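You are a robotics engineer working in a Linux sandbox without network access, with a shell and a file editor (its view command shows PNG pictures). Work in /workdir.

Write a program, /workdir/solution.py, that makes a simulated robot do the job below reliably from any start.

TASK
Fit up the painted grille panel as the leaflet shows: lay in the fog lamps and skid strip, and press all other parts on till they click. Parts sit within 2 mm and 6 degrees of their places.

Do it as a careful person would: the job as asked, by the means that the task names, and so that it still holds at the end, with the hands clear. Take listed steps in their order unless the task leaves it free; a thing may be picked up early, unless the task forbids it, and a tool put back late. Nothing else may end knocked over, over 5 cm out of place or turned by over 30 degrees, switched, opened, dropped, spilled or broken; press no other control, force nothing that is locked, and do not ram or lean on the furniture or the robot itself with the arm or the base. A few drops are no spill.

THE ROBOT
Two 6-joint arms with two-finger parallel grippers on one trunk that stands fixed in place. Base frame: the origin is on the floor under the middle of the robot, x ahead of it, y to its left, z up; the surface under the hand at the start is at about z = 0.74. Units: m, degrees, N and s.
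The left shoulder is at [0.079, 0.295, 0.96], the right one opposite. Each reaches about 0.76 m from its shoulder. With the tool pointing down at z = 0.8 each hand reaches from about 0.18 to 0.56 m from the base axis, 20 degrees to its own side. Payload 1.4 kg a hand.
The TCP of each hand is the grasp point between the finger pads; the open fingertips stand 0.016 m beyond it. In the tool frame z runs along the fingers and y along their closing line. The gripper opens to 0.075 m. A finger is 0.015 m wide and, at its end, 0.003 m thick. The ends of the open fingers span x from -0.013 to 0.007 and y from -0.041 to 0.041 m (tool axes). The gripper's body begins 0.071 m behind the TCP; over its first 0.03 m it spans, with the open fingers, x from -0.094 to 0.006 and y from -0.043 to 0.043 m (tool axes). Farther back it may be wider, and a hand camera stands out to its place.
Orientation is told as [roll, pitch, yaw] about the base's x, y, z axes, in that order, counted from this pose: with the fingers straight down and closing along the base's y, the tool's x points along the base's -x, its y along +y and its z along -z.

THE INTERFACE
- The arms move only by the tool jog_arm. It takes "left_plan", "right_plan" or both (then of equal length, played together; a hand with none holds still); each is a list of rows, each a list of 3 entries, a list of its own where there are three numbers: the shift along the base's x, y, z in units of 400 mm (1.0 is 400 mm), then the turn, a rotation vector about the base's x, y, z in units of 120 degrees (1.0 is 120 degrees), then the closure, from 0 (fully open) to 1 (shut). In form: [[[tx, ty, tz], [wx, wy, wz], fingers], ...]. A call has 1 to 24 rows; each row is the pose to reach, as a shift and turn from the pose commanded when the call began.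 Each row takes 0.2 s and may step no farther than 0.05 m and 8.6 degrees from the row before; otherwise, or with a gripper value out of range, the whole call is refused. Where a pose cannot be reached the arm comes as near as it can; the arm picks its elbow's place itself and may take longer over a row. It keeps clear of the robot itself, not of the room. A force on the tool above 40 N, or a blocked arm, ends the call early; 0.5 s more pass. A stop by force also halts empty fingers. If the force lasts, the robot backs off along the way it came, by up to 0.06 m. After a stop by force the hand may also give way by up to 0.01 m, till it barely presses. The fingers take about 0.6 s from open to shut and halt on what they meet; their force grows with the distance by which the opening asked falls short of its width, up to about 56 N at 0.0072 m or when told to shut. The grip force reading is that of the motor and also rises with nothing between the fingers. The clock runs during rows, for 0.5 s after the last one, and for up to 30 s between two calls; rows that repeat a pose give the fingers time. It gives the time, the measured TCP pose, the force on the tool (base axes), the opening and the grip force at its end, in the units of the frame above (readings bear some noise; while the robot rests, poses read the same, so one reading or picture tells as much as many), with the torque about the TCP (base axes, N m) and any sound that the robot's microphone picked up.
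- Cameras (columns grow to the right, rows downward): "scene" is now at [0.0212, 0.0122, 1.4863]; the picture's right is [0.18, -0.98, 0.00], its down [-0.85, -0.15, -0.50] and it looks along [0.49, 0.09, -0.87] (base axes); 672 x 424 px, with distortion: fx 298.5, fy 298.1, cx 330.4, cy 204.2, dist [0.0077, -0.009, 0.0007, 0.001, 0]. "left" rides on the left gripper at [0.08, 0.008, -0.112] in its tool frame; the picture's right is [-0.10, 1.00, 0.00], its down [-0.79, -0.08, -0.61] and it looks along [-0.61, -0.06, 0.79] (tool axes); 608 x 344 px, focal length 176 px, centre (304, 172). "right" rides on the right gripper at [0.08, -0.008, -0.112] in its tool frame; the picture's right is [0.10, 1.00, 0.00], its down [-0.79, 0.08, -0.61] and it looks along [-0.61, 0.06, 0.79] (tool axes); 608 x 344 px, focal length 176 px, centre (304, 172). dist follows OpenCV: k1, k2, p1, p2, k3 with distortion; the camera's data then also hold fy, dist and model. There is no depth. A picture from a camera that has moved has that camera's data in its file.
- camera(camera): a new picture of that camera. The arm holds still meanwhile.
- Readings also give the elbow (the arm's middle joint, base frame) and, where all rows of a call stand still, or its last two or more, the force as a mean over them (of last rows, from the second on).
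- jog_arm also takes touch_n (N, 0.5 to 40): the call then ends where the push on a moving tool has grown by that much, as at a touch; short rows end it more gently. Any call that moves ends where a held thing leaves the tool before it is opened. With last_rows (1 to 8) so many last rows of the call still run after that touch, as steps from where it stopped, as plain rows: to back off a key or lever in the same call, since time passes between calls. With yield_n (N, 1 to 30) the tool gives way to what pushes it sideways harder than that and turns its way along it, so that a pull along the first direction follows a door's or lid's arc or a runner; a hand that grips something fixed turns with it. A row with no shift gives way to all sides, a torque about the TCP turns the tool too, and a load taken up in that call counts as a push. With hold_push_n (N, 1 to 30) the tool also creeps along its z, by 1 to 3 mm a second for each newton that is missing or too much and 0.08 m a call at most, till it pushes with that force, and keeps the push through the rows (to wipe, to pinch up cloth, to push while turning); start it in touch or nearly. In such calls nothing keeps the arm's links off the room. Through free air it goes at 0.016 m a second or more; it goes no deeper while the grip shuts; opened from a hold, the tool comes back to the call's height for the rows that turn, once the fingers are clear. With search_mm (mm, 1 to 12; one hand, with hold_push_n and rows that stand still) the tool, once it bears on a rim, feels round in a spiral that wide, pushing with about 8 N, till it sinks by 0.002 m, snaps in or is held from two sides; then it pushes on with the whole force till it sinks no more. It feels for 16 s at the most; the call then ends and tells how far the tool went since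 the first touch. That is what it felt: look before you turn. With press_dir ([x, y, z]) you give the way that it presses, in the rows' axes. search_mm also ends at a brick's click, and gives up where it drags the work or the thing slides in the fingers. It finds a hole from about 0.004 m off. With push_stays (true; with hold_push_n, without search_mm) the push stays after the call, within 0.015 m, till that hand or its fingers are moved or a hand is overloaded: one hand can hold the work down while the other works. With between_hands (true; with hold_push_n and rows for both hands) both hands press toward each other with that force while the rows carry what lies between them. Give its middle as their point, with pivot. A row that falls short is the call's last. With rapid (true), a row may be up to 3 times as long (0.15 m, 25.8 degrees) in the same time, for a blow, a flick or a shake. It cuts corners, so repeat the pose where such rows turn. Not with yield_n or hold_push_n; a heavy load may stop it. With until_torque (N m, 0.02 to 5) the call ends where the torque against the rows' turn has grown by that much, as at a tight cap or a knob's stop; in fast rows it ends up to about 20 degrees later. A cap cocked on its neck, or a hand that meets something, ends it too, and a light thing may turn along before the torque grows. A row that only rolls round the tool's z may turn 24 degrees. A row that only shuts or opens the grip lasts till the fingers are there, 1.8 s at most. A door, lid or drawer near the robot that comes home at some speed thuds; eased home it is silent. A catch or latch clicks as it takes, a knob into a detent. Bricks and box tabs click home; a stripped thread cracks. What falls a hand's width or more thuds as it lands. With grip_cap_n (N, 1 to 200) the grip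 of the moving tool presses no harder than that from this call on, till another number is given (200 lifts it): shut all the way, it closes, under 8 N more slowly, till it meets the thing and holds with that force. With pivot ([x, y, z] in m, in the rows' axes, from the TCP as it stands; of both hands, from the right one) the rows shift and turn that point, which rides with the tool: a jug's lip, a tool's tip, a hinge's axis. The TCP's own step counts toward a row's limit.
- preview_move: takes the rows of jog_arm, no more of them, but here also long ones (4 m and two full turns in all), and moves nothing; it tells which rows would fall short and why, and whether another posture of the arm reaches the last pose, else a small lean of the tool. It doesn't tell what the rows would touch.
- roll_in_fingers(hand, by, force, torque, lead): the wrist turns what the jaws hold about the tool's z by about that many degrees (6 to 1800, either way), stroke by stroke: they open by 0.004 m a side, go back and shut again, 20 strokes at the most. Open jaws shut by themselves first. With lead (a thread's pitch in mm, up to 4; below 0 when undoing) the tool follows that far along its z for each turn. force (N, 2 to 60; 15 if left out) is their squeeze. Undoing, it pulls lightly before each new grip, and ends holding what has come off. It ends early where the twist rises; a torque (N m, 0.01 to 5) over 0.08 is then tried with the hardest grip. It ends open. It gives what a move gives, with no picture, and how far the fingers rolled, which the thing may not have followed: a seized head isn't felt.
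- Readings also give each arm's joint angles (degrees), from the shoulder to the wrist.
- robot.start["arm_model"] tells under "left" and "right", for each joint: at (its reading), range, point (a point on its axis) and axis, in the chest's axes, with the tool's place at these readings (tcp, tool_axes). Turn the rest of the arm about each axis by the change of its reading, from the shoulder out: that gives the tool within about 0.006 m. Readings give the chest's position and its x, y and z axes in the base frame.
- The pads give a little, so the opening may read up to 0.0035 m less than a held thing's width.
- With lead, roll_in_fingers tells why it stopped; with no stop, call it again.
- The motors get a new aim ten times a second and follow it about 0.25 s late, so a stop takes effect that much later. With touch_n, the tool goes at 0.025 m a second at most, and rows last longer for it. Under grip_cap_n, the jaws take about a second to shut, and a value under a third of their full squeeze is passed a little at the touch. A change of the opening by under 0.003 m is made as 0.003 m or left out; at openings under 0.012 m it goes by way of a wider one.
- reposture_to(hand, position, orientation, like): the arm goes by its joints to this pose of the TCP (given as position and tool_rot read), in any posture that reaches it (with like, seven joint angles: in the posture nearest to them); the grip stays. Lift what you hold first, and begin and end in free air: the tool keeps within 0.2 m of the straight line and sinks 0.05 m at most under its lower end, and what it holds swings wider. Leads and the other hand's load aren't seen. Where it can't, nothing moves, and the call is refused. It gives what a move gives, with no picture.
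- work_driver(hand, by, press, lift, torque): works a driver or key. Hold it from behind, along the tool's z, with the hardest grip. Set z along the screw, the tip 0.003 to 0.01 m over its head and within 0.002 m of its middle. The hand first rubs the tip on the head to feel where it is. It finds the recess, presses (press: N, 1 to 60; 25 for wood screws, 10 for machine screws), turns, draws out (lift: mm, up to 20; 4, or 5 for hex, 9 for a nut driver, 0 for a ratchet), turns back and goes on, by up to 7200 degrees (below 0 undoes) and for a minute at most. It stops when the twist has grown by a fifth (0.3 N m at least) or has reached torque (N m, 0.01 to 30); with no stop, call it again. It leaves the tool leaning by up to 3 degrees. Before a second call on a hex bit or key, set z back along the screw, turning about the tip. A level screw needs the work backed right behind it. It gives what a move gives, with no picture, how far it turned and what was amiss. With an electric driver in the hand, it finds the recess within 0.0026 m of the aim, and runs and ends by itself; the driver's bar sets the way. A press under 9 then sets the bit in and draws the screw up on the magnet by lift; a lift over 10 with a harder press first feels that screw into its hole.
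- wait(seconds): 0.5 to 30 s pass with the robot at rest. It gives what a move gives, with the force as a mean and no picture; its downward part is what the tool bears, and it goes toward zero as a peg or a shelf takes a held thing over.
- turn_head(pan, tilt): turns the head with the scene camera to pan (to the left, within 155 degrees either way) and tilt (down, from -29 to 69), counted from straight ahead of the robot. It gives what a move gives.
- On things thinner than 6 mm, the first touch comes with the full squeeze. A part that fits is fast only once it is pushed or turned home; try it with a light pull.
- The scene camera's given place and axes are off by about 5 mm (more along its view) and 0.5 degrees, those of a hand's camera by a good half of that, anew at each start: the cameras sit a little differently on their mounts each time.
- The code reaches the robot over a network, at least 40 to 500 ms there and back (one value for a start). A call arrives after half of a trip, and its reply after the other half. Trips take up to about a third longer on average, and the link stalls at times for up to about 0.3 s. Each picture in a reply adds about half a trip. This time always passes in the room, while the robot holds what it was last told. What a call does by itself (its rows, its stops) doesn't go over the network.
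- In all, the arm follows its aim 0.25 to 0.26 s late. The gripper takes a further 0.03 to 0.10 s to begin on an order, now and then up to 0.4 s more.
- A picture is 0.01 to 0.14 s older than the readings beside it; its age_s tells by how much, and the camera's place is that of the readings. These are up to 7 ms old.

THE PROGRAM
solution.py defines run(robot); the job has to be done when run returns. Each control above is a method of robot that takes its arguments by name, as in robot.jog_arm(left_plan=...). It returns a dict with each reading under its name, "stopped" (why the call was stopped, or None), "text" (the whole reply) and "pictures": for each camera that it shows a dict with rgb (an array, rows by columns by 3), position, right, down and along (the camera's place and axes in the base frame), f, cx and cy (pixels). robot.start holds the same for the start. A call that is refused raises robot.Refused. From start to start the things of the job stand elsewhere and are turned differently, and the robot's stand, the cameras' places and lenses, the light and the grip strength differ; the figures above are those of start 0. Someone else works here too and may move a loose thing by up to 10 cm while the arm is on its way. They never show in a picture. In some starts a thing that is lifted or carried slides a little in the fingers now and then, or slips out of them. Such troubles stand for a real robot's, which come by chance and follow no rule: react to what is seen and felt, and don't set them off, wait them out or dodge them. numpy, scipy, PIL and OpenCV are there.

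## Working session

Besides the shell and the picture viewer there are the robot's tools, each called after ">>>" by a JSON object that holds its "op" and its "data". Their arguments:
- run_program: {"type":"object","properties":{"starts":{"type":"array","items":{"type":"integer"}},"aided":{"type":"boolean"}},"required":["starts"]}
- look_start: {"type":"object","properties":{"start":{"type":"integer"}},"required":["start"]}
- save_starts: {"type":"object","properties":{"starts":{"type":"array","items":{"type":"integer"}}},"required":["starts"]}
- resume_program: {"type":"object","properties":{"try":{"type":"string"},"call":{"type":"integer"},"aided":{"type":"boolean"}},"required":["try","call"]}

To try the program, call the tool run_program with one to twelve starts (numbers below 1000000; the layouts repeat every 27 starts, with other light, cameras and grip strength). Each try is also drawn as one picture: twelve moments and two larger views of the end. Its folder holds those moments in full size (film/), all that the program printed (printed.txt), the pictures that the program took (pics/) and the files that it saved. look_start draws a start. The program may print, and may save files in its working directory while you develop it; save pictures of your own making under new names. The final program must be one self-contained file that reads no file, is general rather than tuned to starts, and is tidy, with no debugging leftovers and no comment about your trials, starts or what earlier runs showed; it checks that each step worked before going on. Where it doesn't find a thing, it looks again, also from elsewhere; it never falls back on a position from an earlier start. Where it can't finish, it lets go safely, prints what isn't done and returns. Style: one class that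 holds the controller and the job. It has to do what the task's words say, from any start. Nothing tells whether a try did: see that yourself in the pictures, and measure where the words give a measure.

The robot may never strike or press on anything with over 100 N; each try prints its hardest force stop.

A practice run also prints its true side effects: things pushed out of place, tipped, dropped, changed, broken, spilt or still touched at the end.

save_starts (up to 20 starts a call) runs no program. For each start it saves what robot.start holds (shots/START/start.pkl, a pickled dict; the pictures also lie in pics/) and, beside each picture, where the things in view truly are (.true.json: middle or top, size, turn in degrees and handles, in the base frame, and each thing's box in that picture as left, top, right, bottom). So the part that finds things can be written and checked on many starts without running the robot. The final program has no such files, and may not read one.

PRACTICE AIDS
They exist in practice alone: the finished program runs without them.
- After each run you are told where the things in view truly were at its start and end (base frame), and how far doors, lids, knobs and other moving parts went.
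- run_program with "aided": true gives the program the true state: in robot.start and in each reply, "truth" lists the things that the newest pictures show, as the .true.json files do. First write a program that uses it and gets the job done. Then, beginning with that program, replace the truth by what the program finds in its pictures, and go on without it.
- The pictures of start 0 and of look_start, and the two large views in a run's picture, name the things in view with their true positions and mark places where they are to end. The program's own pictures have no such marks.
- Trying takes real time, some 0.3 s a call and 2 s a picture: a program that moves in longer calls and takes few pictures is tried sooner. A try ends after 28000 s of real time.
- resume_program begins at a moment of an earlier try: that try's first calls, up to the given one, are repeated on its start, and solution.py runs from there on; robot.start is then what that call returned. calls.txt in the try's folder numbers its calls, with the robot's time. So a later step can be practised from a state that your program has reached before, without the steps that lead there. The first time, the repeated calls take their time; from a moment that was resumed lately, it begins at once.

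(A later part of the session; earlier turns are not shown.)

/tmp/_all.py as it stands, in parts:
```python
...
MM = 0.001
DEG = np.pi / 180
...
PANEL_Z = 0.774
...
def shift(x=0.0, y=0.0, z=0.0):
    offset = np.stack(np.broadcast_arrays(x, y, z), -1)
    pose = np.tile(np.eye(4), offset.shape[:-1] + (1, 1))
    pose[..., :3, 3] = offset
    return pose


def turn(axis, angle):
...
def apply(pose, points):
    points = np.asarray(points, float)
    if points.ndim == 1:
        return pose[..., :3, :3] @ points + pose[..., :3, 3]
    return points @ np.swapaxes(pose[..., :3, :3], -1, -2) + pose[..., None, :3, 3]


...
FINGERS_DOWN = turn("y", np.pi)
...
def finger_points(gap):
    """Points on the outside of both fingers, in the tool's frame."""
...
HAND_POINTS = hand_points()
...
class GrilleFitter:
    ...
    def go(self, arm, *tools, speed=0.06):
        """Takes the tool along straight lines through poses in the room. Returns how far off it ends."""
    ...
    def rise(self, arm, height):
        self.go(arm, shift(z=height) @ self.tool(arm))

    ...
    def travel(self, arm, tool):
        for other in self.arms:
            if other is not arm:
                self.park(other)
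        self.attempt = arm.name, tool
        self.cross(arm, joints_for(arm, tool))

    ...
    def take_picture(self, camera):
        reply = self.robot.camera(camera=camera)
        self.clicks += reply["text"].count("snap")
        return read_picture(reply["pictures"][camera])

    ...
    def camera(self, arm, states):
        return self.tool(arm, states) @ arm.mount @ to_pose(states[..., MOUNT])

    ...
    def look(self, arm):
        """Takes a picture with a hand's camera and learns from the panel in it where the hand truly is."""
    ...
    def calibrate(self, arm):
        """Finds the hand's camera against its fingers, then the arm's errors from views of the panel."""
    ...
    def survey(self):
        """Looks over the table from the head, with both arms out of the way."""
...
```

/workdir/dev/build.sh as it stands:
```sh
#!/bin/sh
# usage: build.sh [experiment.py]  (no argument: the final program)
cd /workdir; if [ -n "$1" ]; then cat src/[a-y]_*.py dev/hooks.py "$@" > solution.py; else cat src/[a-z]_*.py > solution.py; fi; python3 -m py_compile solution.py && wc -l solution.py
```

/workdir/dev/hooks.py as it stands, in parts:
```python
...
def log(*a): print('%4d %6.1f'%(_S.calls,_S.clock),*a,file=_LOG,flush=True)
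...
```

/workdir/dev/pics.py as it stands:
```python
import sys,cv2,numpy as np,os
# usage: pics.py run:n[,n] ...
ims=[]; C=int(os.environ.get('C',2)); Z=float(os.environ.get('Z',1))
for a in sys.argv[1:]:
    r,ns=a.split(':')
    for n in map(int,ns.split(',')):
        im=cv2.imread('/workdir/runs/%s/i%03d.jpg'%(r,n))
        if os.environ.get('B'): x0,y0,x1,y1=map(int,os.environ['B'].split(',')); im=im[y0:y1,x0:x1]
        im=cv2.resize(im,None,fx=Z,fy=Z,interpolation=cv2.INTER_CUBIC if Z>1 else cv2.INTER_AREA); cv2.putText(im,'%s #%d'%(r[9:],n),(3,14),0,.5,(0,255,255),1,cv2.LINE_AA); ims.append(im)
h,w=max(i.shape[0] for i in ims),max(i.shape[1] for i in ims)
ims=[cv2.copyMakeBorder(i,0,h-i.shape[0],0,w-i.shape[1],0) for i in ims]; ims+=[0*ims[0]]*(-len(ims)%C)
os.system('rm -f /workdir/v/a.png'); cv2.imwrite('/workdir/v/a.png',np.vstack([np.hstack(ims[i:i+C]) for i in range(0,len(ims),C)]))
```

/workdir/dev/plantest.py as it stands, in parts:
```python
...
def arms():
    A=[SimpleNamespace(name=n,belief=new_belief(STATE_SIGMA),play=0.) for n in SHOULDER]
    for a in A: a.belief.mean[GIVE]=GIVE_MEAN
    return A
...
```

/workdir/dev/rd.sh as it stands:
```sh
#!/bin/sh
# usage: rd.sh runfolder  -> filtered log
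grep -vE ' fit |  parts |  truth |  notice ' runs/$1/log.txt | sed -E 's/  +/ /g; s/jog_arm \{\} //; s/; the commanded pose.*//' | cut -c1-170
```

```bash
cd /workdir
cat > dev/e9.py <<'E'
CAP=700
def body(j):
    j.survey(); arm=j.arms[0]; j.calibrate(arm)
    P=apply(j.panel,[-0.150,0.040,0]); P=apply(j.panel,[-0.185,-0.055,0]); b=np.arctan2(P[1]-.3,P[0]-.06)
    for pitch,roll,at in ((-62,0,[.088,0,-.1]),(-72,0,[.088,0,-.1]),(-84,0,[.088,0,-.1]),(-72,22,[.088,0,-.1]),(-72,-22,[.088,0,-.1])):
        tool=shift(*P)@turn('z',b)@turn('y',pitch*DEG)@turn('z',roll*DEG)@FINGERS_DOWN@shift(*-np.array(at))
        tool=shift(z=PANEL_Z-apply(tool,HAND_POINTS)[:,2].min())@tool
        try:
            arm.opening=0.02
            for dz in (.05,.03): j.travel(arm,shift(z=dz)@tool); j.look(arm)
            for dz in (.02,.012,.006,0,-.006,-.012,-.018,-.024):
                e=j.go(arm,shift(z=dz)@tool,speed=.04)
                if e[2]>4*MM: break
            z0=j.tool(arm)[2,3]; j.look(arm); T=j.tool(arm); H=apply(T,HAND_POINTS)[:,2]-PANEL_Z
            log('MODE',pitch,roll,'q',arm.joints/DEG,'dz',dz,'e',e/MM,'F',arm.force,'look dz %.1f'%((T[2,3]-z0)/MM),'body %.1f wrist %.1f camera %.1f tips %.1f eye %.1f'%(H[:50].min()/MM,H[50:66].min()/MM,H[66:].min()/MM,(apply(T,finger_points(.02))[:,2].min()-PANEL_Z)/MM,(j.camera(arm,arm.belief.mean)[2,3]-PANEL_Z)/MM),'down',-T[2,:3]*100)
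            j.rise(arm,.05)
        except RuntimeError as e: log('ERR',e)
    j.take_picture('scene')
E
dev/build.sh dev/e9.py
```

```text
1441 solution.py
```

>>> {"op": "run_program", "data": {"starts": [9], "aided": true}}

```text
start 9: the program ran to its end; ended at 119 s after 78 calls; force stops 0; side effects: none; picture: runs/016_start9/film.png
truly, at the start (base frame, m): fog lamp middle [0.473, 0.398, 0.758], turned -162.0 degrees; fog lamp middle [0.603, 0.408, 0.758], turned 7.0 degrees; skid strip middle [0.57, -0.414, 0.746], turned 0.0 degrees; longest chrome slat middle [0.385, 0.139, 0.747], turned 87.0 degrees; long chrome slat middle [0.416, -0.122, 0.747], turned -88.0 degrees; short chrome slat middle [0.371, -0.123, 0.747], turned -91.0 degrees; shortest chrome slat middle [0.444, 0.102, 0.747], turned -92.0 degrees; lamp ring middle [0.525, 0.317, 0.749], turned 167.0 degrees; lamp ring middle [0.766, 0.366, 0.749], turned 173.0 degrees; running lamp middle [0.617, 0.317, 0.749], turned 0.0 degrees; running lamp middle [0.424, 0.486, 0.749], turned -37.0 degrees; parking sensor middle [0.562, -0.308, 0.75], turned 131.0 degrees; parking sensor middle [0.511, -0.273, 0.75], turned -95.0 degrees; radar cover middle [0.76, -0.224, 0.748], turned -7.0 degrees; front camera middle [0.502, -0.511, 0.751], turned -147.0 degrees; towing eye cover middle [0.685, -0.337, 0.748], turned -173.0 degrees
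truly, at the end (base frame, m): fog lamp middle [0.473, 0.398, 0.758], turned -162.0 degrees; skid strip middle [0.57, -0.414, 0.746], turned 0.0 degrees; longest chrome slat middle [0.385, 0.139, 0.747], turned 87.0 degrees; long chrome slat middle [0.416, -0.122, 0.747], turned -88.0 degrees; short chrome slat middle [0.371, -0.123, 0.747], turned -91.0 degrees; shortest chrome slat middle [0.444, 0.102, 0.747], turned -92.0 degrees; lamp ring middle [0.525, 0.317, 0.749], turned 167.0 degrees; lamp ring middle [0.766, 0.366, 0.749], turned 173.0 degrees; parking sensor middle [0.562, -0.308, 0.75], turned 131.0 degrees; parking sensor middle [0.511, -0.273, 0.75], turned -95.0 degrees; radar cover middle [0.76, -0.224, 0.748], turned -7.0 degrees; front camera middle [0.502, -0.511, 0.751], turned -147.0 degrees; towing eye cover middle [0.685, -0.337, 0.748], turned -173.0 degrees; push rivet middle [0.501, -0.316, 0.746], turned 55.0 degrees; push rivet middle [0.332, -0.21, 0.746], turned -151.0 degrees; push rivet middle [0.456, -0.055, 0.746], turned 102.0 degrees
```

```bash
cd /workdir && dev/rd.sh 016_start9 | cut -d' ' -f4- | grep -v '^$' | cut -c1-220; grep -B1 MODE runs/016_start9/log.txt | grep fit | awk '{print $7,$9,$11}' | tr '\n' ';'; n=$(ls runs/016_start9/i*.jpg | wc -l); B=60,40,360,260 Z=2.5 C=1 python3 dev/pics.py 016_start9:$n; grep MODE runs/016_start9/log.txt | sed 's/.*tips/tips/'
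```

```text
SURVEY #1 {'radar': 1, 'rivet': -1} block 1
MODE -62 0 q [-12.1 53. 91. -23.6 -0.7 -2.5] dz -0.012 e [-0.6 0.6 7.9] F [-6.1 0.8 6.1] look dz 0.6 body 61.2 wrist 104.6 camera -3.1 tips 19.9 eye 14.5 down [8
MODE -72 0 q [-11.8 49.7 101. -41. -0.8 -2.6] dz -0.006 e [ 1.1 -0.8 5. ] F [-1.1 0.3 2. ] look dz -0.4 body 77.2 wrist 110.6 camera -2.8 tips 51.0 eye 19.0 down
MODE -84 0 q [-12. 48.4 110.9 -61.7 -0.7 -2.7] dz -0.006 e [1. 0. 4.9] F [-1.8 1.8 1.6] look dz -0.3 body 91.3 wrist 112.1 camera -3.1 tips 83.4 eye 22.6 down [9
MODE -72 22 q [ -5.9 50.5 101.1 -41.2 -6.8 17.5] dz -0.012 e [-0.4 -0.4 4.4] F [-2.4 0.8 1.7] look dz -0.1 body 58.0 wrist 106.2 camera -7.6 tips 41.7 eye 17.3 d
MODE -72 -22 q [-18. 51.3 100.9 -42.2 4.9 -22.7] dz -0.018 e [1.2 0.7 6.5] F [-2.5 0.1 4.6] look dz 0.3 body 53.9 wrist 101.9 camera -11.8 tips 38.3 eye 19.9 do
END real 65 cpu 6
0.81 150 2.3;0.85 158 1.9;0.95 122 2.7;0.86 157 2.3;0.84 201 1.6;tips 19.9 eye 14.5 down [88.2 -0.3 47.2]
tips 51.0 eye 19.0 down [95.4 -0.4 30.1]
tips 83.4 eye 22.6 down [99.6 -0.5  9.2]
tips 41.7 eye 17.3 down [88.1 35.7 30.9]
tips 38.3 eye 19.9 down [ 88.1 -36.1  30.4]
```

View /workdir/v/a.png

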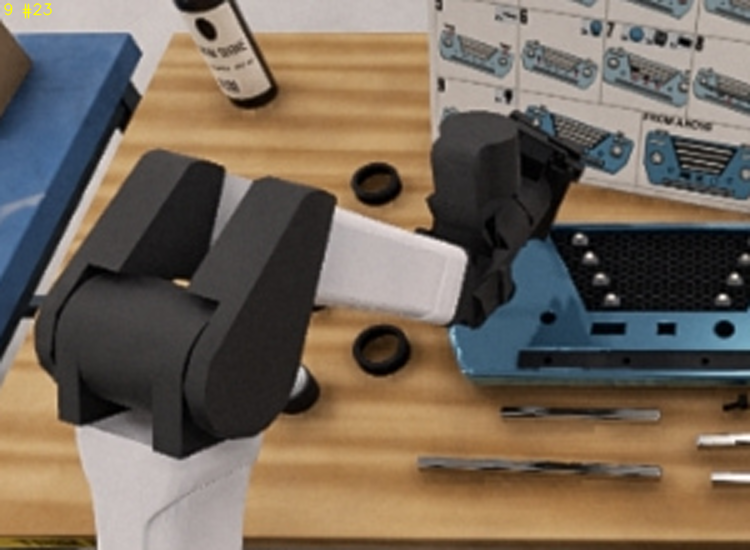

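```bash
cd /workdir && ls src dev && wc -l src/*
```

```text
dev:
base0.py
build.sh
cal.pkl
cal0.pkl
cal1.pkl
cal7.pkl
calcam.py
calib.py
calib2.py
calib3.py
core.py
depths.py
detall.py
dettest.py
dips.py
e1.py
e2.py
e3.py
e4.py
e5.py
e6.py
e7.py
e8.py
e9.py
fitfing.py
fitparts.py
fitshape.py
fitviews.py
full.py
hooks.py
kin.py
kinlib.py
lib.py
meas.pkl
mont.py
moves.py
oldcal.py
panel0.py
panels.pkl
pics.py
plantest.py
rd.sh
rs.sh
seated.py
seefit.py
seepanel.py
slides.py
stack.py
tr.py
vis0.py

src:
a_core.py
b_shapes.py
c_vision.py
d_plan.py
e_finding.py
f_job.py
  169 src/a_core.py
  137 src/b_shapes.py
  180 src/c_vision.py
  171 src/d_plan.py
  135 src/e_finding.py
  541 src/f_job.py
 1333 total
```

```bash
cd /workdir && cat src/f_job.py
```

```text
FRICTION = np.array([0.17, 0.33, 0.26, 0.15, 0.19, 0.16]) * DEG
STIFFNESS = np.array([80, 80, 80, 10, 10, 10])
PARKED = {"left": shift(0.12, 0.56, 1.0) @ turn("z", 70 * DEG) @ FINGERS_DOWN,
          "right": shift(0.12, -0.56, 1.0) @ turn("z", -70 * DEG) @ FINGERS_DOWN}
VIEWPOINTS = [(0.32, 0.05, -80), (0.31, 0.27, -85), (0.5, 0.2, -40), (0.3, 0.5, -60), (0.5, 0.45, -20)]
PLATFORM = make_shape([], [(prism(oblong(344, 896), 800, 875), BLACK)])


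def middle(part):
    return apply(part.pose, part.kind.shape.centre)


def overlap(part, other):
    """Whether two sightings are of the same thing."""
    first, second = (apply(p.pose, p.kind.shape.centre + np.outer(np.linspace(-0.25, 0.25, 15), [p.kind.length, 0, 0]))
                     for p in (part, other))
    return norm(first[:, None, :2] - second[:, :2]).min() < 0.008 + 0.3 * (part.kind.width + other.kind.width)


class GrilleFitter:
    """The controller and the job. A step that fails raises RuntimeError and is tried again from a fresh look."""

    def __init__(self, robot):
        self.robot = robot
        self.arms = [SimpleNamespace(name=name, belief=new_belief(STATE_SIGMA), joints=np.zeros(6), play=0.0, moves=0,
                                     opening=WIDEST, held=None, parked=False) for name in SHOULDER]
        self.ground, self.table = np.full(MAP_SIZE, TABLE_Z, np.float32), np.zeros(MAP_SIZE, bool)
        self.panel, self.attempt, self.room = None, None, make_room([], self.ground)
        self.parts, self.blocks, self.failures, self.clicks = [], [], [], 0
        self.note(robot.start)
        for arm in self.arms:
            arm.belief.mean[GIVE], arm.command = GIVE_MEAN, arm.reading
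            arm.mount = inverse(arm.reading) @ read_picture(robot.start["pictures"][arm.name]).pose

    # Moving

    def note(self, reply):
        for arm in self.arms:
            reading = shift(*reply[arm.name + "_position"])
            reading[:3, :3] = Rotation.from_euler("xyz", reply[arm.name + "_tool_rot"], degrees=True).as_matrix()
            self.follow(arm, reading @ FINGERS_DOWN)
            arm.gap, arm.force = reply[arm.name + "_gripper_width"], np.array(reply[arm.name + "_wrist_force"])
        self.clicks += reply["text"].count("snap")

    def follow(self, arm, reading):
        joints = backward(inverse(SHOULDER[arm.name]) @ reading)
        step = joints - arm.joints
        arm.reading, arm.joints, arm.play = reading, joints, np.clip(arm.play - step[0] / GIVE_MEAN[0], -1, 1)
        keep = np.exp(-norm(step) / 0.6 - min(10 * norm(step), 0.03))
        stretched = 1 + max(50 - joints[2] / DEG, 0) / 8
        loosen(arm.belief, LOCAL, LOCAL_SIGMA * stretched * np.sqrt(1 - keep**2), keep)

    def tool(self, arm, states=None):
        return true_tool(arm, arm.belief.mean if states is None else states, arm.joints)

    def jog(self, arm, goals, speed):
        """Commands a list of poses; raises if the arm is stopped on the way."""
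        poses = [arm.command]
        for goal in goals:
            step = to_vector(inverse(poses[-1]) @ goal)
            count = int(max(5 * norm(step[:3]) / speed, norm(step[3:]) / (8 * DEG))) + 1
            poses += list(poses[-1] @ to_pose(np.outer(np.arange(1, count + 1) / count, step)))
        for first in range(1, len(poses), 24):
            batch = np.array(poses[first:first + 24])
            rows = [[(step[:3] / 0.4).tolist(), (step[3:] / DEG / 120).tolist(), float(max(1 - arm.opening / WIDEST, 0))]
                    for step in difference(batch, arm.command)]
            reply = self.robot.jog_arm(**{arm.name + "_plan": rows})
            self.note(reply)
            arm.parked, arm.command = False, batch[-1]
            if reply["stopped"] or "out of reach" in reply["text"]:
                arm.command, arm.moves = arm.reading, 0
                raise RuntimeError(f"the {arm.name} arm was held up: {reply['stopped'] or 'out of reach'}")

    def steer(self, arm, waypoints, speed):
        """Goes through joint readings, leading each joint by its friction. Returns how far off the tool ends."""
        lead = np.clip(backward(inverse(SHOULDER[arm.name]) @ arm.command) - arm.joints, -FRICTION, FRICTION)
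        waypoints, commands = np.clip(waypoints, JOINT_LOW, JOINT_HIGH), []
        for last, joints in zip([arm.joints, *waypoints], waypoints):
            sliding = FRICTION * np.sign(joints - last)
            lead = sliding + (lead - sliding) * np.exp(-np.abs(joints - last) / (0.15 * DEG))
            commands.append(SHOULDER[arm.name] @ forward(joints + lead))
        self.jog(arm, commands + commands[-1:] * 2, speed)
        return difference(arm.reading, SHOULDER[arm.name] @ forward(waypoints[-1]))

    def go(self, arm, *tools, speed=0.06):
        """Takes the tool along straight lines through poses in the room. Returns how far off it ends."""
        route = [self.tool(arm)]
        for tool in tools:
            step = to_vector(inverse(route[-1]) @ tool)
            count = int(6 * norm(step[:3]) / speed) + 1
            route += list(route[-1] @ to_pose(np.outer(np.arange(1, count + 1) / count, step)))
        return self.steer(arm, joints_for(arm, np.array(route[1:])), 0.2)[:3]

    def settle(self, arm, tool, tolerance):
        """Goes to a pose more exactly than friction allows in one move."""
        lead = np.zeros(3)
        for _ in range(5):
            error = self.go(arm, shift(*lead) @ tool) + lead
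            if norm(error) < tolerance:
                break
            lead -= 0.6 * np.clip(error, -4 * MM, 4 * MM)

    def set_jaws(self, arm, opening):
        arm.opening = opening
        self.jog(arm, [arm.command] * 5, 0.2)

    def rise(self, arm, height):
        self.go(arm, shift(z=height) @ self.tool(arm))

    def touch_down(self, arm, tool):
        """Lowers the tool a little past a pose, and farther if need be, until something bears it."""
        for beyond in (6 * MM, 11 * MM, 17 * MM, 24 * MM):
            if self.go(arm, shift(z=-beyond) @ tool, speed=0.04)[2] > 3.2 * MM:
                return
        raise RuntimeError(f"the {arm.name} hand met nothing on its way down")

    def press(self, arm, forces=(13, 21, 28, 33)):
        """Bears straight down, harder each time, until there is a click; tells whether there was one."""
        joints, clicks, gain = arm.joints, self.clicks, 1.0
        heights = apply(forward(joints + 1e-5 * np.eye(7, 6)), PAD)[:, 2]
        per_newton = (heights[6] - heights[:6]) / 1e-5 / STIFFNESS
        for force in forces:
            self.jog(arm, [SHOULDER[arm.name] @ forward(joints + gain * force * per_newton)] * 3, 0.06)
            gain = np.clip(gain * force / max(norm(arm.force), 1), 0.6, 1.3)
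            if self.clicks > clicks:
                break
        self.jog(arm, [SHOULDER[arm.name] @ forward(arm.joints - 0.08 * norm(arm.force) * per_newton)] * 3, 0.06)
        return self.clicks > clicks

    def travel(self, arm, tool):
        for other in self.arms:
            if other is not arm:
                self.park(other)
        self.attempt = arm.name, tool
        self.cross(arm, joints_for(arm, tool))

    def park(self, arm):
        if not arm.parked:
            self.cross(arm, backward(inverse(SHOULDER[arm.name]) @ PARKED[arm.name]))
            arm.parked = True

    def cross(self, arm, goal):
        """Up, across and down to a posture, drawing the arm in or out if something tall stands in the way."""
        count = int(np.abs((goal - arm.joints) * [1.5, 1, 1, 1, 1, 1]).max() / (6 * DEG)) + 2
        direct = true_tool(arm, arm.belief.mean, np.linspace(arm.joints, goal, count))
        points = np.vstack([finger_points(arm.gap), finger_points(arm.opening), HAND_POINTS])
        if arm.held:
            points = np.vstack([points, apply(self.in_hand(arm), arm.held.kind.shape.points[::5])])
        inward = unit((SHOULDER[arm.name] - direct)[:, :2, 3]) * np.minimum(3 * np.sin(np.linspace(0, np.pi, count)), 1)[:, None]
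        routes = []
        for pull in (0, -0.04, 0.04, -0.08, 0.08, -0.14, 0.14, 0.2):
            route = shift(*(pull * inward).T) @ direct
            level = (route[:, 2, 3] - clearance(self.room.coarse, apply(route, points))).max() + 0.02
            route[:, 2, 3] = np.maximum(route[:, 2, 3], min(level, 0.87))
            cramped = np.maximum(0.01 - platform_gap(apply(route, points)), 0).sum()
            blocked = (clearance(self.room.coarse, apply(route, points)) < 0).sum()
            routes.append((abs(pull) + 20 * cramped + blocked, route))
        joints = joints_for(arm, min(routes, key=lambda entry: entry[0])[1])
        error = self.steer(arm, np.vstack([joints[:1], joints, joints[-1:], goal]), 0.12 if arm.held else 0.22)
        # The robot doesn't tell which pose it was last commanded; moves through free air show it.
        arm.moves += 1
        arm.command = nudged(arm.command, arm.command[:3, 3], error / min(arm.moves, 6))

    # Seeing

    def take_picture(self, camera):
        reply = self.robot.camera(camera=camera)
        self.clicks += reply["text"].count("snap")
        return read_picture(reply["pictures"][camera])

    def hand_bodies(self, arm):
        return [(FINGERS[side], shift(y=side * arm.gap / 2)) for side in FINGERS] + [(PALM, shift())]

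    def panel_bodies(self):
        return [(PANEL, self.panel)] + [(part.kind.shape, part.pose) for part in self.parts if part.fitted]

    def camera(self, arm, states):
        return self.tool(arm, states) @ arm.mount @ to_pose(states[..., MOUNT])

    def in_view(self, arm, leaving_out):
        """The bodies that may hide something from a hand's camera, in its frame."""
        bodies = moved(self.tool(arm), self.hand_bodies(arm))
        bodies += [(part.kind.shape, self.part_pose(arm) if part is arm.held else part.pose) for part in self.parts
                   if not any(part is other for other in leaving_out)]
        return moved(inverse(self.camera(arm, arm.belief.mean)), bodies)

    def look(self, arm):
        """Takes a picture with a hand's camera and learns from the panel in it where the hand truly is."""
        picture = self.take_picture(arm.name)
        self.follow(arm, picture.pose @ inverse(arm.mount))
        marks = [part for part in self.parts if part.fitted and WOOD not in part.kind.shape.colours]
        fit = trace(picture, arm.belief, lambda states: inverse(self.camera(arm, states)),
                    [(PANEL, self.panel)] + [(part.kind.shape, part.pose) for part in marks], self.in_view(arm, marks))
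        picture.placed = fit.share > 0.6 and fit.length > 30
        if picture.placed:
            arm.belief = fit
        picture.pose = self.camera(arm, arm.belief.mean)
        return picture

    def attend(self, arm, pose, about, sigma):
        """Starts a new estimate of the pose of a part: in the room or, if it is held, in the tool's frame."""
        arm.focus = pose, about
        loosen(arm.belief, PART, np.multiply(sigma, [MM, MM, MM, DEG, DEG, DEG]))

    def in_hand(self, arm, states=None):
        return nudged(*arm.focus, (arm.belief.mean if states is None else states)[..., PART])

    def part_pose(self, arm, states=None):
        return self.tool(arm, states) @ self.in_hand(arm, states) if arm.held else self.in_hand(arm, states)

    def trace_part(self, arm, picture, part, belief):
        others = self.in_view(arm, [part]) + [(PANEL, inverse(self.camera(arm, belief.mean)) @ self.panel)]
        return trace(picture, belief, lambda states: inverse(self.camera(arm, states)) @ self.part_pose(arm, states),
                     [(part.kind.shape, shift())], others)

    def sight(self, arm, picture, part):
        """Fits a part to a picture; tells whether it is there."""
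        fit = self.trace_part(arm, picture, part, arm.belief)
        if fit.share > 0.4:
            arm.belief = fit
            part.pose = self.part_pose(arm)
        return fit.share > 0.4

    def assume_level(self, arm, pose, points, level, sigma):
        """Takes in that the lowest of some points, which ride on pose(arm, states), lies at a height."""
        lowest = points[apply(pose(arm), points)[:, 2].argmin()]
        arm.belief = adjust(arm.belief, lambda states: apply(pose(arm, states), lowest)[:, 2:] - level, sigma)

    def calibrate(self, arm):
        """Finds the hand's camera against its fingers, then the arm's errors from views of the panel."""
        side = np.sign(SHOULDER[arm.name][1, 3])
        centre = apply(self.panel, [-0.1 * side, -0.03, 0])
        centre[0] = min(centre[0], 0.45)
        bearing = np.arctan2(*(centre - SHOULDER[arm.name][:3, 3])[1::-1])
        self.travel(arm, shift(0.4, 0.42 * side, 0.86) @ turn("y", 10 * DEG) @ FINGERS_DOWN)
        for opening in (WIDEST, 0.025):
            self.set_jaws(arm, opening)
            fit = trace(self.take_picture(arm.name), arm.belief,
                        lambda states: inverse(arm.mount @ to_pose(states[..., MOUNT])), self.hand_bodies(arm), [])
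            if fit.share > 0.5:
                arm.belief = fit
        arm.opening = WIDEST
        placed = 0
        for yaw, pitch, height in ((0, -10, 0.11), (70, -10, 0.08), (30, -32, 0.08), (-40, -5, 0.08), (0, 0, 0.13)):
            self.travel(arm, shift(*centre) @ shift(z=height) @ turn("z", bearing + side * yaw * DEG)
                        @ turn("y", pitch * DEG) @ FINGERS_DOWN)
            placed += self.look(arm).placed
            if placed == 4:
                break
        if placed < 2:
            raise RuntimeError(f"the {arm.name} hand's camera doesn't find the panel")

    def loose(self, kind):
        """The likeliest sightings of a kind, no more than there are places left for it."""
        parts = sorted((part for part in self.parts if part.kind is kind), key=lambda part: (not part.fitted, -part.merit))
        return [part for part in parts[:len(kind.seats)] if not part.fitted]

    def forget(self, *parts):
        self.parts = [part for part in self.parts if not any(part is other for other in parts)]

    def missing(self, kind):
        """Whether a kind is still to be found. A slat's length is only sure once all slats are told apart."""
        return any(self.open_seats(other) and not self.loose(other) for other in (SLATS if kind in SLATS else [kind]))

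    def map_room(self, leaving_out=None):
        parts = [part for kind in LEAFLET for part in self.loose(kind) if part is not leaving_out]
        self.room = make_room(self.panel_bodies() + self.blocks + [(part.kind.shape, part.pose) for part in parts], self.ground)
        self.room.failures, self.room.table = self.failures, self.table

    def survey(self):
        """Looks over the table from the head, with both arms out of the way."""
        for arm in self.arms:
            self.park(arm)
        for pan, tilt in np.roll([(0, 60), (-12, 55), (12, 64)], -len(self.failures), 0).tolist():
            self.robot.turn_head(pan=pan, tilt=tilt)
            picture = self.take_picture("scene")
            panel = find_panel(picture)
            if panel is not None:
                break
        else:
            raise RuntimeError("the panel isn't in sight")
        self.panel = panel if self.panel is None else self.panel
        picture.pose = self.panel @ inverse(panel) @ picture.pose
        view = lay_out(picture, self.panel_bodies() + [(PLATFORM, shift())], 1.4)
        parts, bulky = find_things(view)
        self.parts = [part for part in self.parts if part.fitted] + parts
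        self.blocks = find_block(view) or self.blocks
        self.ground, self.table = np.float32(TABLE_Z + 0.25 * bulky), ~grown(~view.table, 0.02)
        self.map_room()

    def notice(self, arm, picture, reach):
        """Brings the list of parts up to date with those that lie in full view of a hand's camera."""
        hiding = self.panel_bodies() + moved(self.tool(arm), self.hand_bodies(arm)) + [(PLATFORM, shift())]
        found = find_things(lay_out(picture, hiding, reach))[0]
        for part in found:
            rivals = [other for other in self.parts if not other.fitted and overlap(part, other)]
            longer = all(part.kind in SLATS and other.kind.length < part.kind.length for other in rivals)
            if part.quality > 0.45 and (part.whole or longer):
                self.forget(*rivals)
                self.parts.append(part)
                part.merit -= 0.5 * (not part.whole)
        return found

    def look_round(self, kind):
        """Looks for a kind of part with the hands' cameras, which see where the head doesn't."""
        for (x, y, yaw), arm in [(point, arm) for point in VIEWPOINTS for arm in self.arms]:
            side = np.sign(SHOULDER[arm.name][1, 3])
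            arm.opening = WIDEST
            self.travel(arm, shift(x, side * y, 0.88) @ turn("z", side * yaw * DEG) @ turn("y", 15 * DEG) @ FINGERS_DOWN)
            self.notice(arm, self.look(arm), 0.42)
            if not self.missing(kind):
                break
        if not self.loose(kind):
            raise RuntimeError(f"no {kind.name} is in sight")

    # Handling

    def choose(self, kind, seats):
        """Plans the next carry for whichever part of a kind and whichever of its seats go together best."""
        options = []
        for part in self.loose(kind):
            self.map_room(part)
            options += [(plan_carry(self.arms, self.room, part, seat, direct=True), seat) for seat in seats]
        plan, seat = min(options, key=lambda option: (option[0].cost, option[0].reach))
        return self.plan(plan.part, seat), seat

    def plan(self, part, seat):
        self.map_room(part)
        plan = plan_carry(self.arms, self.room, part, seat)
        if np.isinf(plan.cost):
            raise RuntimeError(f"the {part.kind.name} is out of reach")
        return plan

    def hover(self, plan, height):
        """The pose over a part from which the fingers come down round it."""
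        grasp = plan.part.pose @ plan.approach
        top = apply(plan.part.pose, plan.part.kind.shape.corners)[:, 2].max()
        return shift(z=top + height - apply(grasp, finger_points(plan.width + 0.02))[:, 2].min()) @ grasp

    def inspect(self, plan):
        """Looks closely at a part on the table; tells whether it lies as it seemed to."""
        arm, part, kind, expected = plan.arm, plan.part, plan.part.kind, plan.part.pose
        self.map_room()
        arm.opening = plan.width + 0.025
        self.travel(arm, self.hover(plan, 0.032))
        picture = self.look(arm)
        if kind.length < 0.1:
            found = [other for other in self.notice(arm, picture, 0.27) if other.kind is kind]
            nearest = min(found, key=lambda other: norm(middle(other) - middle(part)), default=None)
            self.forget(part, nearest)
            if not nearest:
                raise RuntimeError(f"the {kind.name} isn't where it was")
            self.parts.append(part)
            part.pose = min(nearest.pose @ kind.turns, key=lambda pose: norm(difference(pose, expected)[3:]))
            part.tilt, part.merit = nearest.tilt, nearest.merit + 0.5
        yaw_doubt = 8 if part.tilt else 0.4 / kind.length if kind.length else 0
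        doubt = 3 if kind.length < 0.1 else 7
        self.attend(arm, part.pose, middle(part), [doubt, doubt, 0, 0, 0, yaw_doubt])
        if not self.sight(arm, picture, part) and kind.length > 0.1:
            raise RuntimeError(f"the {kind.name} isn't where it was")
        change = difference(part.pose, expected)
        return norm(change[:3]) < 0.025 and norm(change[3:]) < 15 * DEG

    def pick(self, plan):
        arm, part = plan.arm, plan.part
        self.map_room(part)
        arm.opening = plan.width + next((spare for spare in (16 * MM, 12 * MM, 9 * MM) if clearance(
            self.room.fine, apply(part.pose @ plan.approach, finger_points(plan.width + spare + 4 * MM))) > 0), 6 * MM)
        self.go(arm, self.hover(plan, 0.008))
        self.sight(arm, self.look(arm), part)
        grasp, tips = part.pose @ plan.approach, finger_points(arm.gap)
        self.go(arm, self.hover(plan, 0.004))
        self.touch_down(arm, shift(z=TABLE_Z - apply(grasp, tips)[:, 2].min()) @ grasp)
        if apply(self.tool(arm), tips)[:, 2].min() > TABLE_Z + 8 * MM:
            raise RuntimeError(f"the fingers met something beside the {part.kind.name}")
        self.assume_level(arm, self.tool, tips, TABLE_Z + 0.2 * MM, 0.4 * MM)
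        self.sight(arm, self.look(arm), part)
        self.settle(arm, part.pose @ plan.approach, 1.3 * MM)
        self.set_jaws(arm, 0)
        if abs(arm.gap + MM - plan.width) > (1.8 * MM if plan.seat is not None else 0.5 * plan.width):
            raise RuntimeError(f"the fingers missed the {part.kind.name}")
        slip = to_vector(shift(*-PAD) @ inverse(self.tool(arm)) @ part.pose @ plan.approach @ shift(*PAD))
        arm.held = part
        self.attend(arm, nudged(inverse(plan.grip), PAD, slip * [1, 0, 1, 0, 1, 0]), PAD, [0.8, 0.3, 0.3, 0.5, 0.7, 0.7])
        self.sight(arm, self.look(arm), part)
        arm.grip, arm.taken_from = self.in_hand(arm), self.part_pose(arm)
        self.rise(arm, 0.015)

    def check_grip(self, arm):
        """Looks where the held part is against the hand and the panel; it may have slid in the fingers."""
        if arm.gap < 4 * MM:
            raise RuntimeError(f"the {arm.held.kind.name} slipped out of the fingers")
        picture = self.look(arm)
        fits = []
        for sigma in ([3, 0.3, 2, 0.5, 5, 0.5], [0.7, 0.2, 0.2, 0.3, 0.4, 0.5]):
            self.attend(arm, arm.grip, PAD, sigma)
            fits.append(self.trace_part(arm, picture, arm.held, arm.belief))
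        slid, stayed = fits
        if slid.share > max(0.55, stayed.share + 0.2):
            arm.belief = slid
            arm.grip = self.in_hand(arm)
        elif stayed.share > 0.45:
            arm.belief = stayed

    def holding_at(self, arm, pose, height=0.0):
        return shift(z=height) @ pose @ inverse(self.in_hand(arm))

    def let_go(self, arm):
        self.set_jaws(arm, arm.gap + 0.009)
        arm.held = None
        self.rise(arm, 0.035)

    def put_down(self, arm, pose):
        self.travel(arm, self.holding_at(arm, pose, 0.02))
        self.check_grip(arm)
        self.touch_down(arm, self.holding_at(arm, pose))
        self.rise(arm, 0.5 * MM)
        arm.held.pose = shift(*difference(self.part_pose(arm), pose)[:2]) @ pose
        self.let_go(arm)

    def dip(self, arm, pose):
        """Lowers the held part toward a pose until it bears lightly on whatever is there."""
        kind = arm.held.kind
        heights = kind.stub + np.array([4, 3, -18 if kind in SLATS else -13]) * MM
        lift = max(heights[0] - difference(self.part_pose(arm), pose)[2], 0)
        self.go(arm, shift(z=lift) @ self.tool(arm), *[self.holding_at(arm, pose, height) for height in heights], speed=0.035)
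        self.check_grip(arm)
        error = to_vector(inverse(pose) @ self.part_pose(arm))
        if kind is SKID_STRIP and 0.7 * MM < error[2] < 2.2 * MM:
            # One end is in the recess: slide it on till the other one drops in.
            self.go(arm, *[self.holding_at(arm, pose @ shift(x=np.sign(error[4]) * along), -7 * MM) for along in (0, 0.02, 0)])
            self.check_grip(arm)

    def insert(self, plan):
        """Dips the held part at its place, and at points round it, until it sinks in. Tells whether it is home."""
        arm, kind, clicks = plan.arm, plan.part.kind, self.clicks
        upright = not plan.part.tilt and (plan.end @ plan.grip)[2, 2] < -np.cos(35 * DEG) and plan.end[2, 2] > np.cos(6 * DEG)
        self.travel(arm, self.holding_at(arm, plan.end, kind.stub + 0.016))
        self.check_grip(arm)
        self.go(arm, self.holding_at(arm, plan.end, kind.stub + 0.005))
        self.check_grip(arm)
        drift = 0.3 * difference(self.part_pose(arm), plan.end) * [1, 1, 0, 0, 0, 1]
        for dip in range(24):
            aim = plan.end @ shift(*kind.spread * (dip % 16) ** 0.5 * turn("z", 2.4 * dip)[:2, 0])
            self.dip(arm, nudged(aim, aim[:3, 3], -drift))
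            error = difference(self.part_pose(arm), aim)
            drift += 0.4 * error * [1, 1, 0, 0, 0, 1]
            if self.clicks > clicks:
                return True
            if upright and len(kind.clips):
                if error[2] < kind.stub - 2.5 * MM or dip % 6 == 5:
                    self.go(arm, self.holding_at(arm, self.part_pose(arm), -error[2] - 7 * MM), speed=0.035)
                    if self.clicks > clicks or self.press(arm):
                        return True
            elif error[2] < (0.3 if kind is SKID_STRIP else 0.5) * kind.stub:
                self.go(arm, self.holding_at(arm, self.part_pose(arm), -error[2] - 2 * MM), speed=0.035)
                return not len(kind.clips)
        raise RuntimeError(f"the {kind.name} doesn't go in")

    def push_home(self, part):
        """Presses a part that lies in its seat with the fingertips; tells whether it clicked."""
        kind = part.kind
        opening = 0.047 if kind is LAMP_RING else 0.0
        hands = (turn("z", np.arange(0, 360, 15) * DEG)[:, None] @ turn("y", np.arange(-36, 13, 4) * DEG)).reshape(-1, 4, 4)
        self.map_room()
        for along in sorted({0, *kind.clips}, key=abs) * 2:
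            tools = part.pose @ shift(along, 0, kind.height) @ hands @ FINGERS_DOWN @ shift(z=-FINGER_LENGTH)
            costs = np.array([pose_costs(arm, self.room, shift(z=5 * MM) @ tools, np.full(len(tools), opening))
                              + 3 * arm.parked for arm in self.arms])
            hand, index = np.unravel_index(costs.argmin(), costs.shape)
            arm, tool = self.arms[hand], tools[index]
            if np.isfinite(costs.min()):
                arm.opening = opening
                self.travel(arm, shift(z=0.014) @ tool)
                self.look(arm)
                self.settle(arm, shift(z=0.009) @ tool, 2 * MM)
                self.touch_down(arm, tool)
                clicked = self.press(arm)
                self.rise(arm, 0.02)
                if clicked:
                    return True
        return False

    # The job

    def carry(self, kind, seats):
        """Takes one part of a kind to one of the seats, or to a place on the table on the way there."""
        if self.missing(kind):
            self.look_round(kind)
        plan, seat = self.choose(kind, seats)
        while not self.inspect(plan):
            plan = self.plan(plan.part, seat)
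        arm, part = plan.arm, plan.part
        self.pick(plan)
        if plan.seat is None:
            self.put_down(arm, plan.end)
            return
        home = self.insert(plan)
        part.pose, part.tilt, part.fitted = seat, 0.0, True
        self.let_go(arm)
        if not home and not self.push_home(part):
            print(f"Not done: the {kind.name} lies in its place but didn't click.")

    def recover(self):
        """Frees the hands after a mishap and looks afresh."""
        for arm in self.arms:
            if arm.held and arm.gap > 4 * MM:
                self.rise(arm, 0.03)
                self.put_down(arm, arm.taken_from)
            elif not arm.parked:
                self.let_go(arm)
        self.survey()

    def open_seats(self, kind):
        taken = [part.pose for part in self.parts if part.fitted and part.kind is kind]
        return [seat for seat in self.panel @ kind.seats if not any(np.allclose(seat, pose) for pose in taken)]

    def fit_all(self, kind):
        upset = False
        for _ in range(4 + 4 * len(kind.seats)):
            try:
                if upset:
                    self.recover()
                if not self.open_seats(kind):
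                    return
                self.carry(kind, self.open_seats(kind))
                upset = False
            except RuntimeError as trouble:
                print(f"Trying again: {trouble}.")
                self.failures.append(self.attempt)
                upset = True

    def run(self):
        self.survey()
        for arm in self.arms:
            self.calibrate(arm)
        for kind in LEAFLET:
            self.fit_all(kind)
        self.survey()
```

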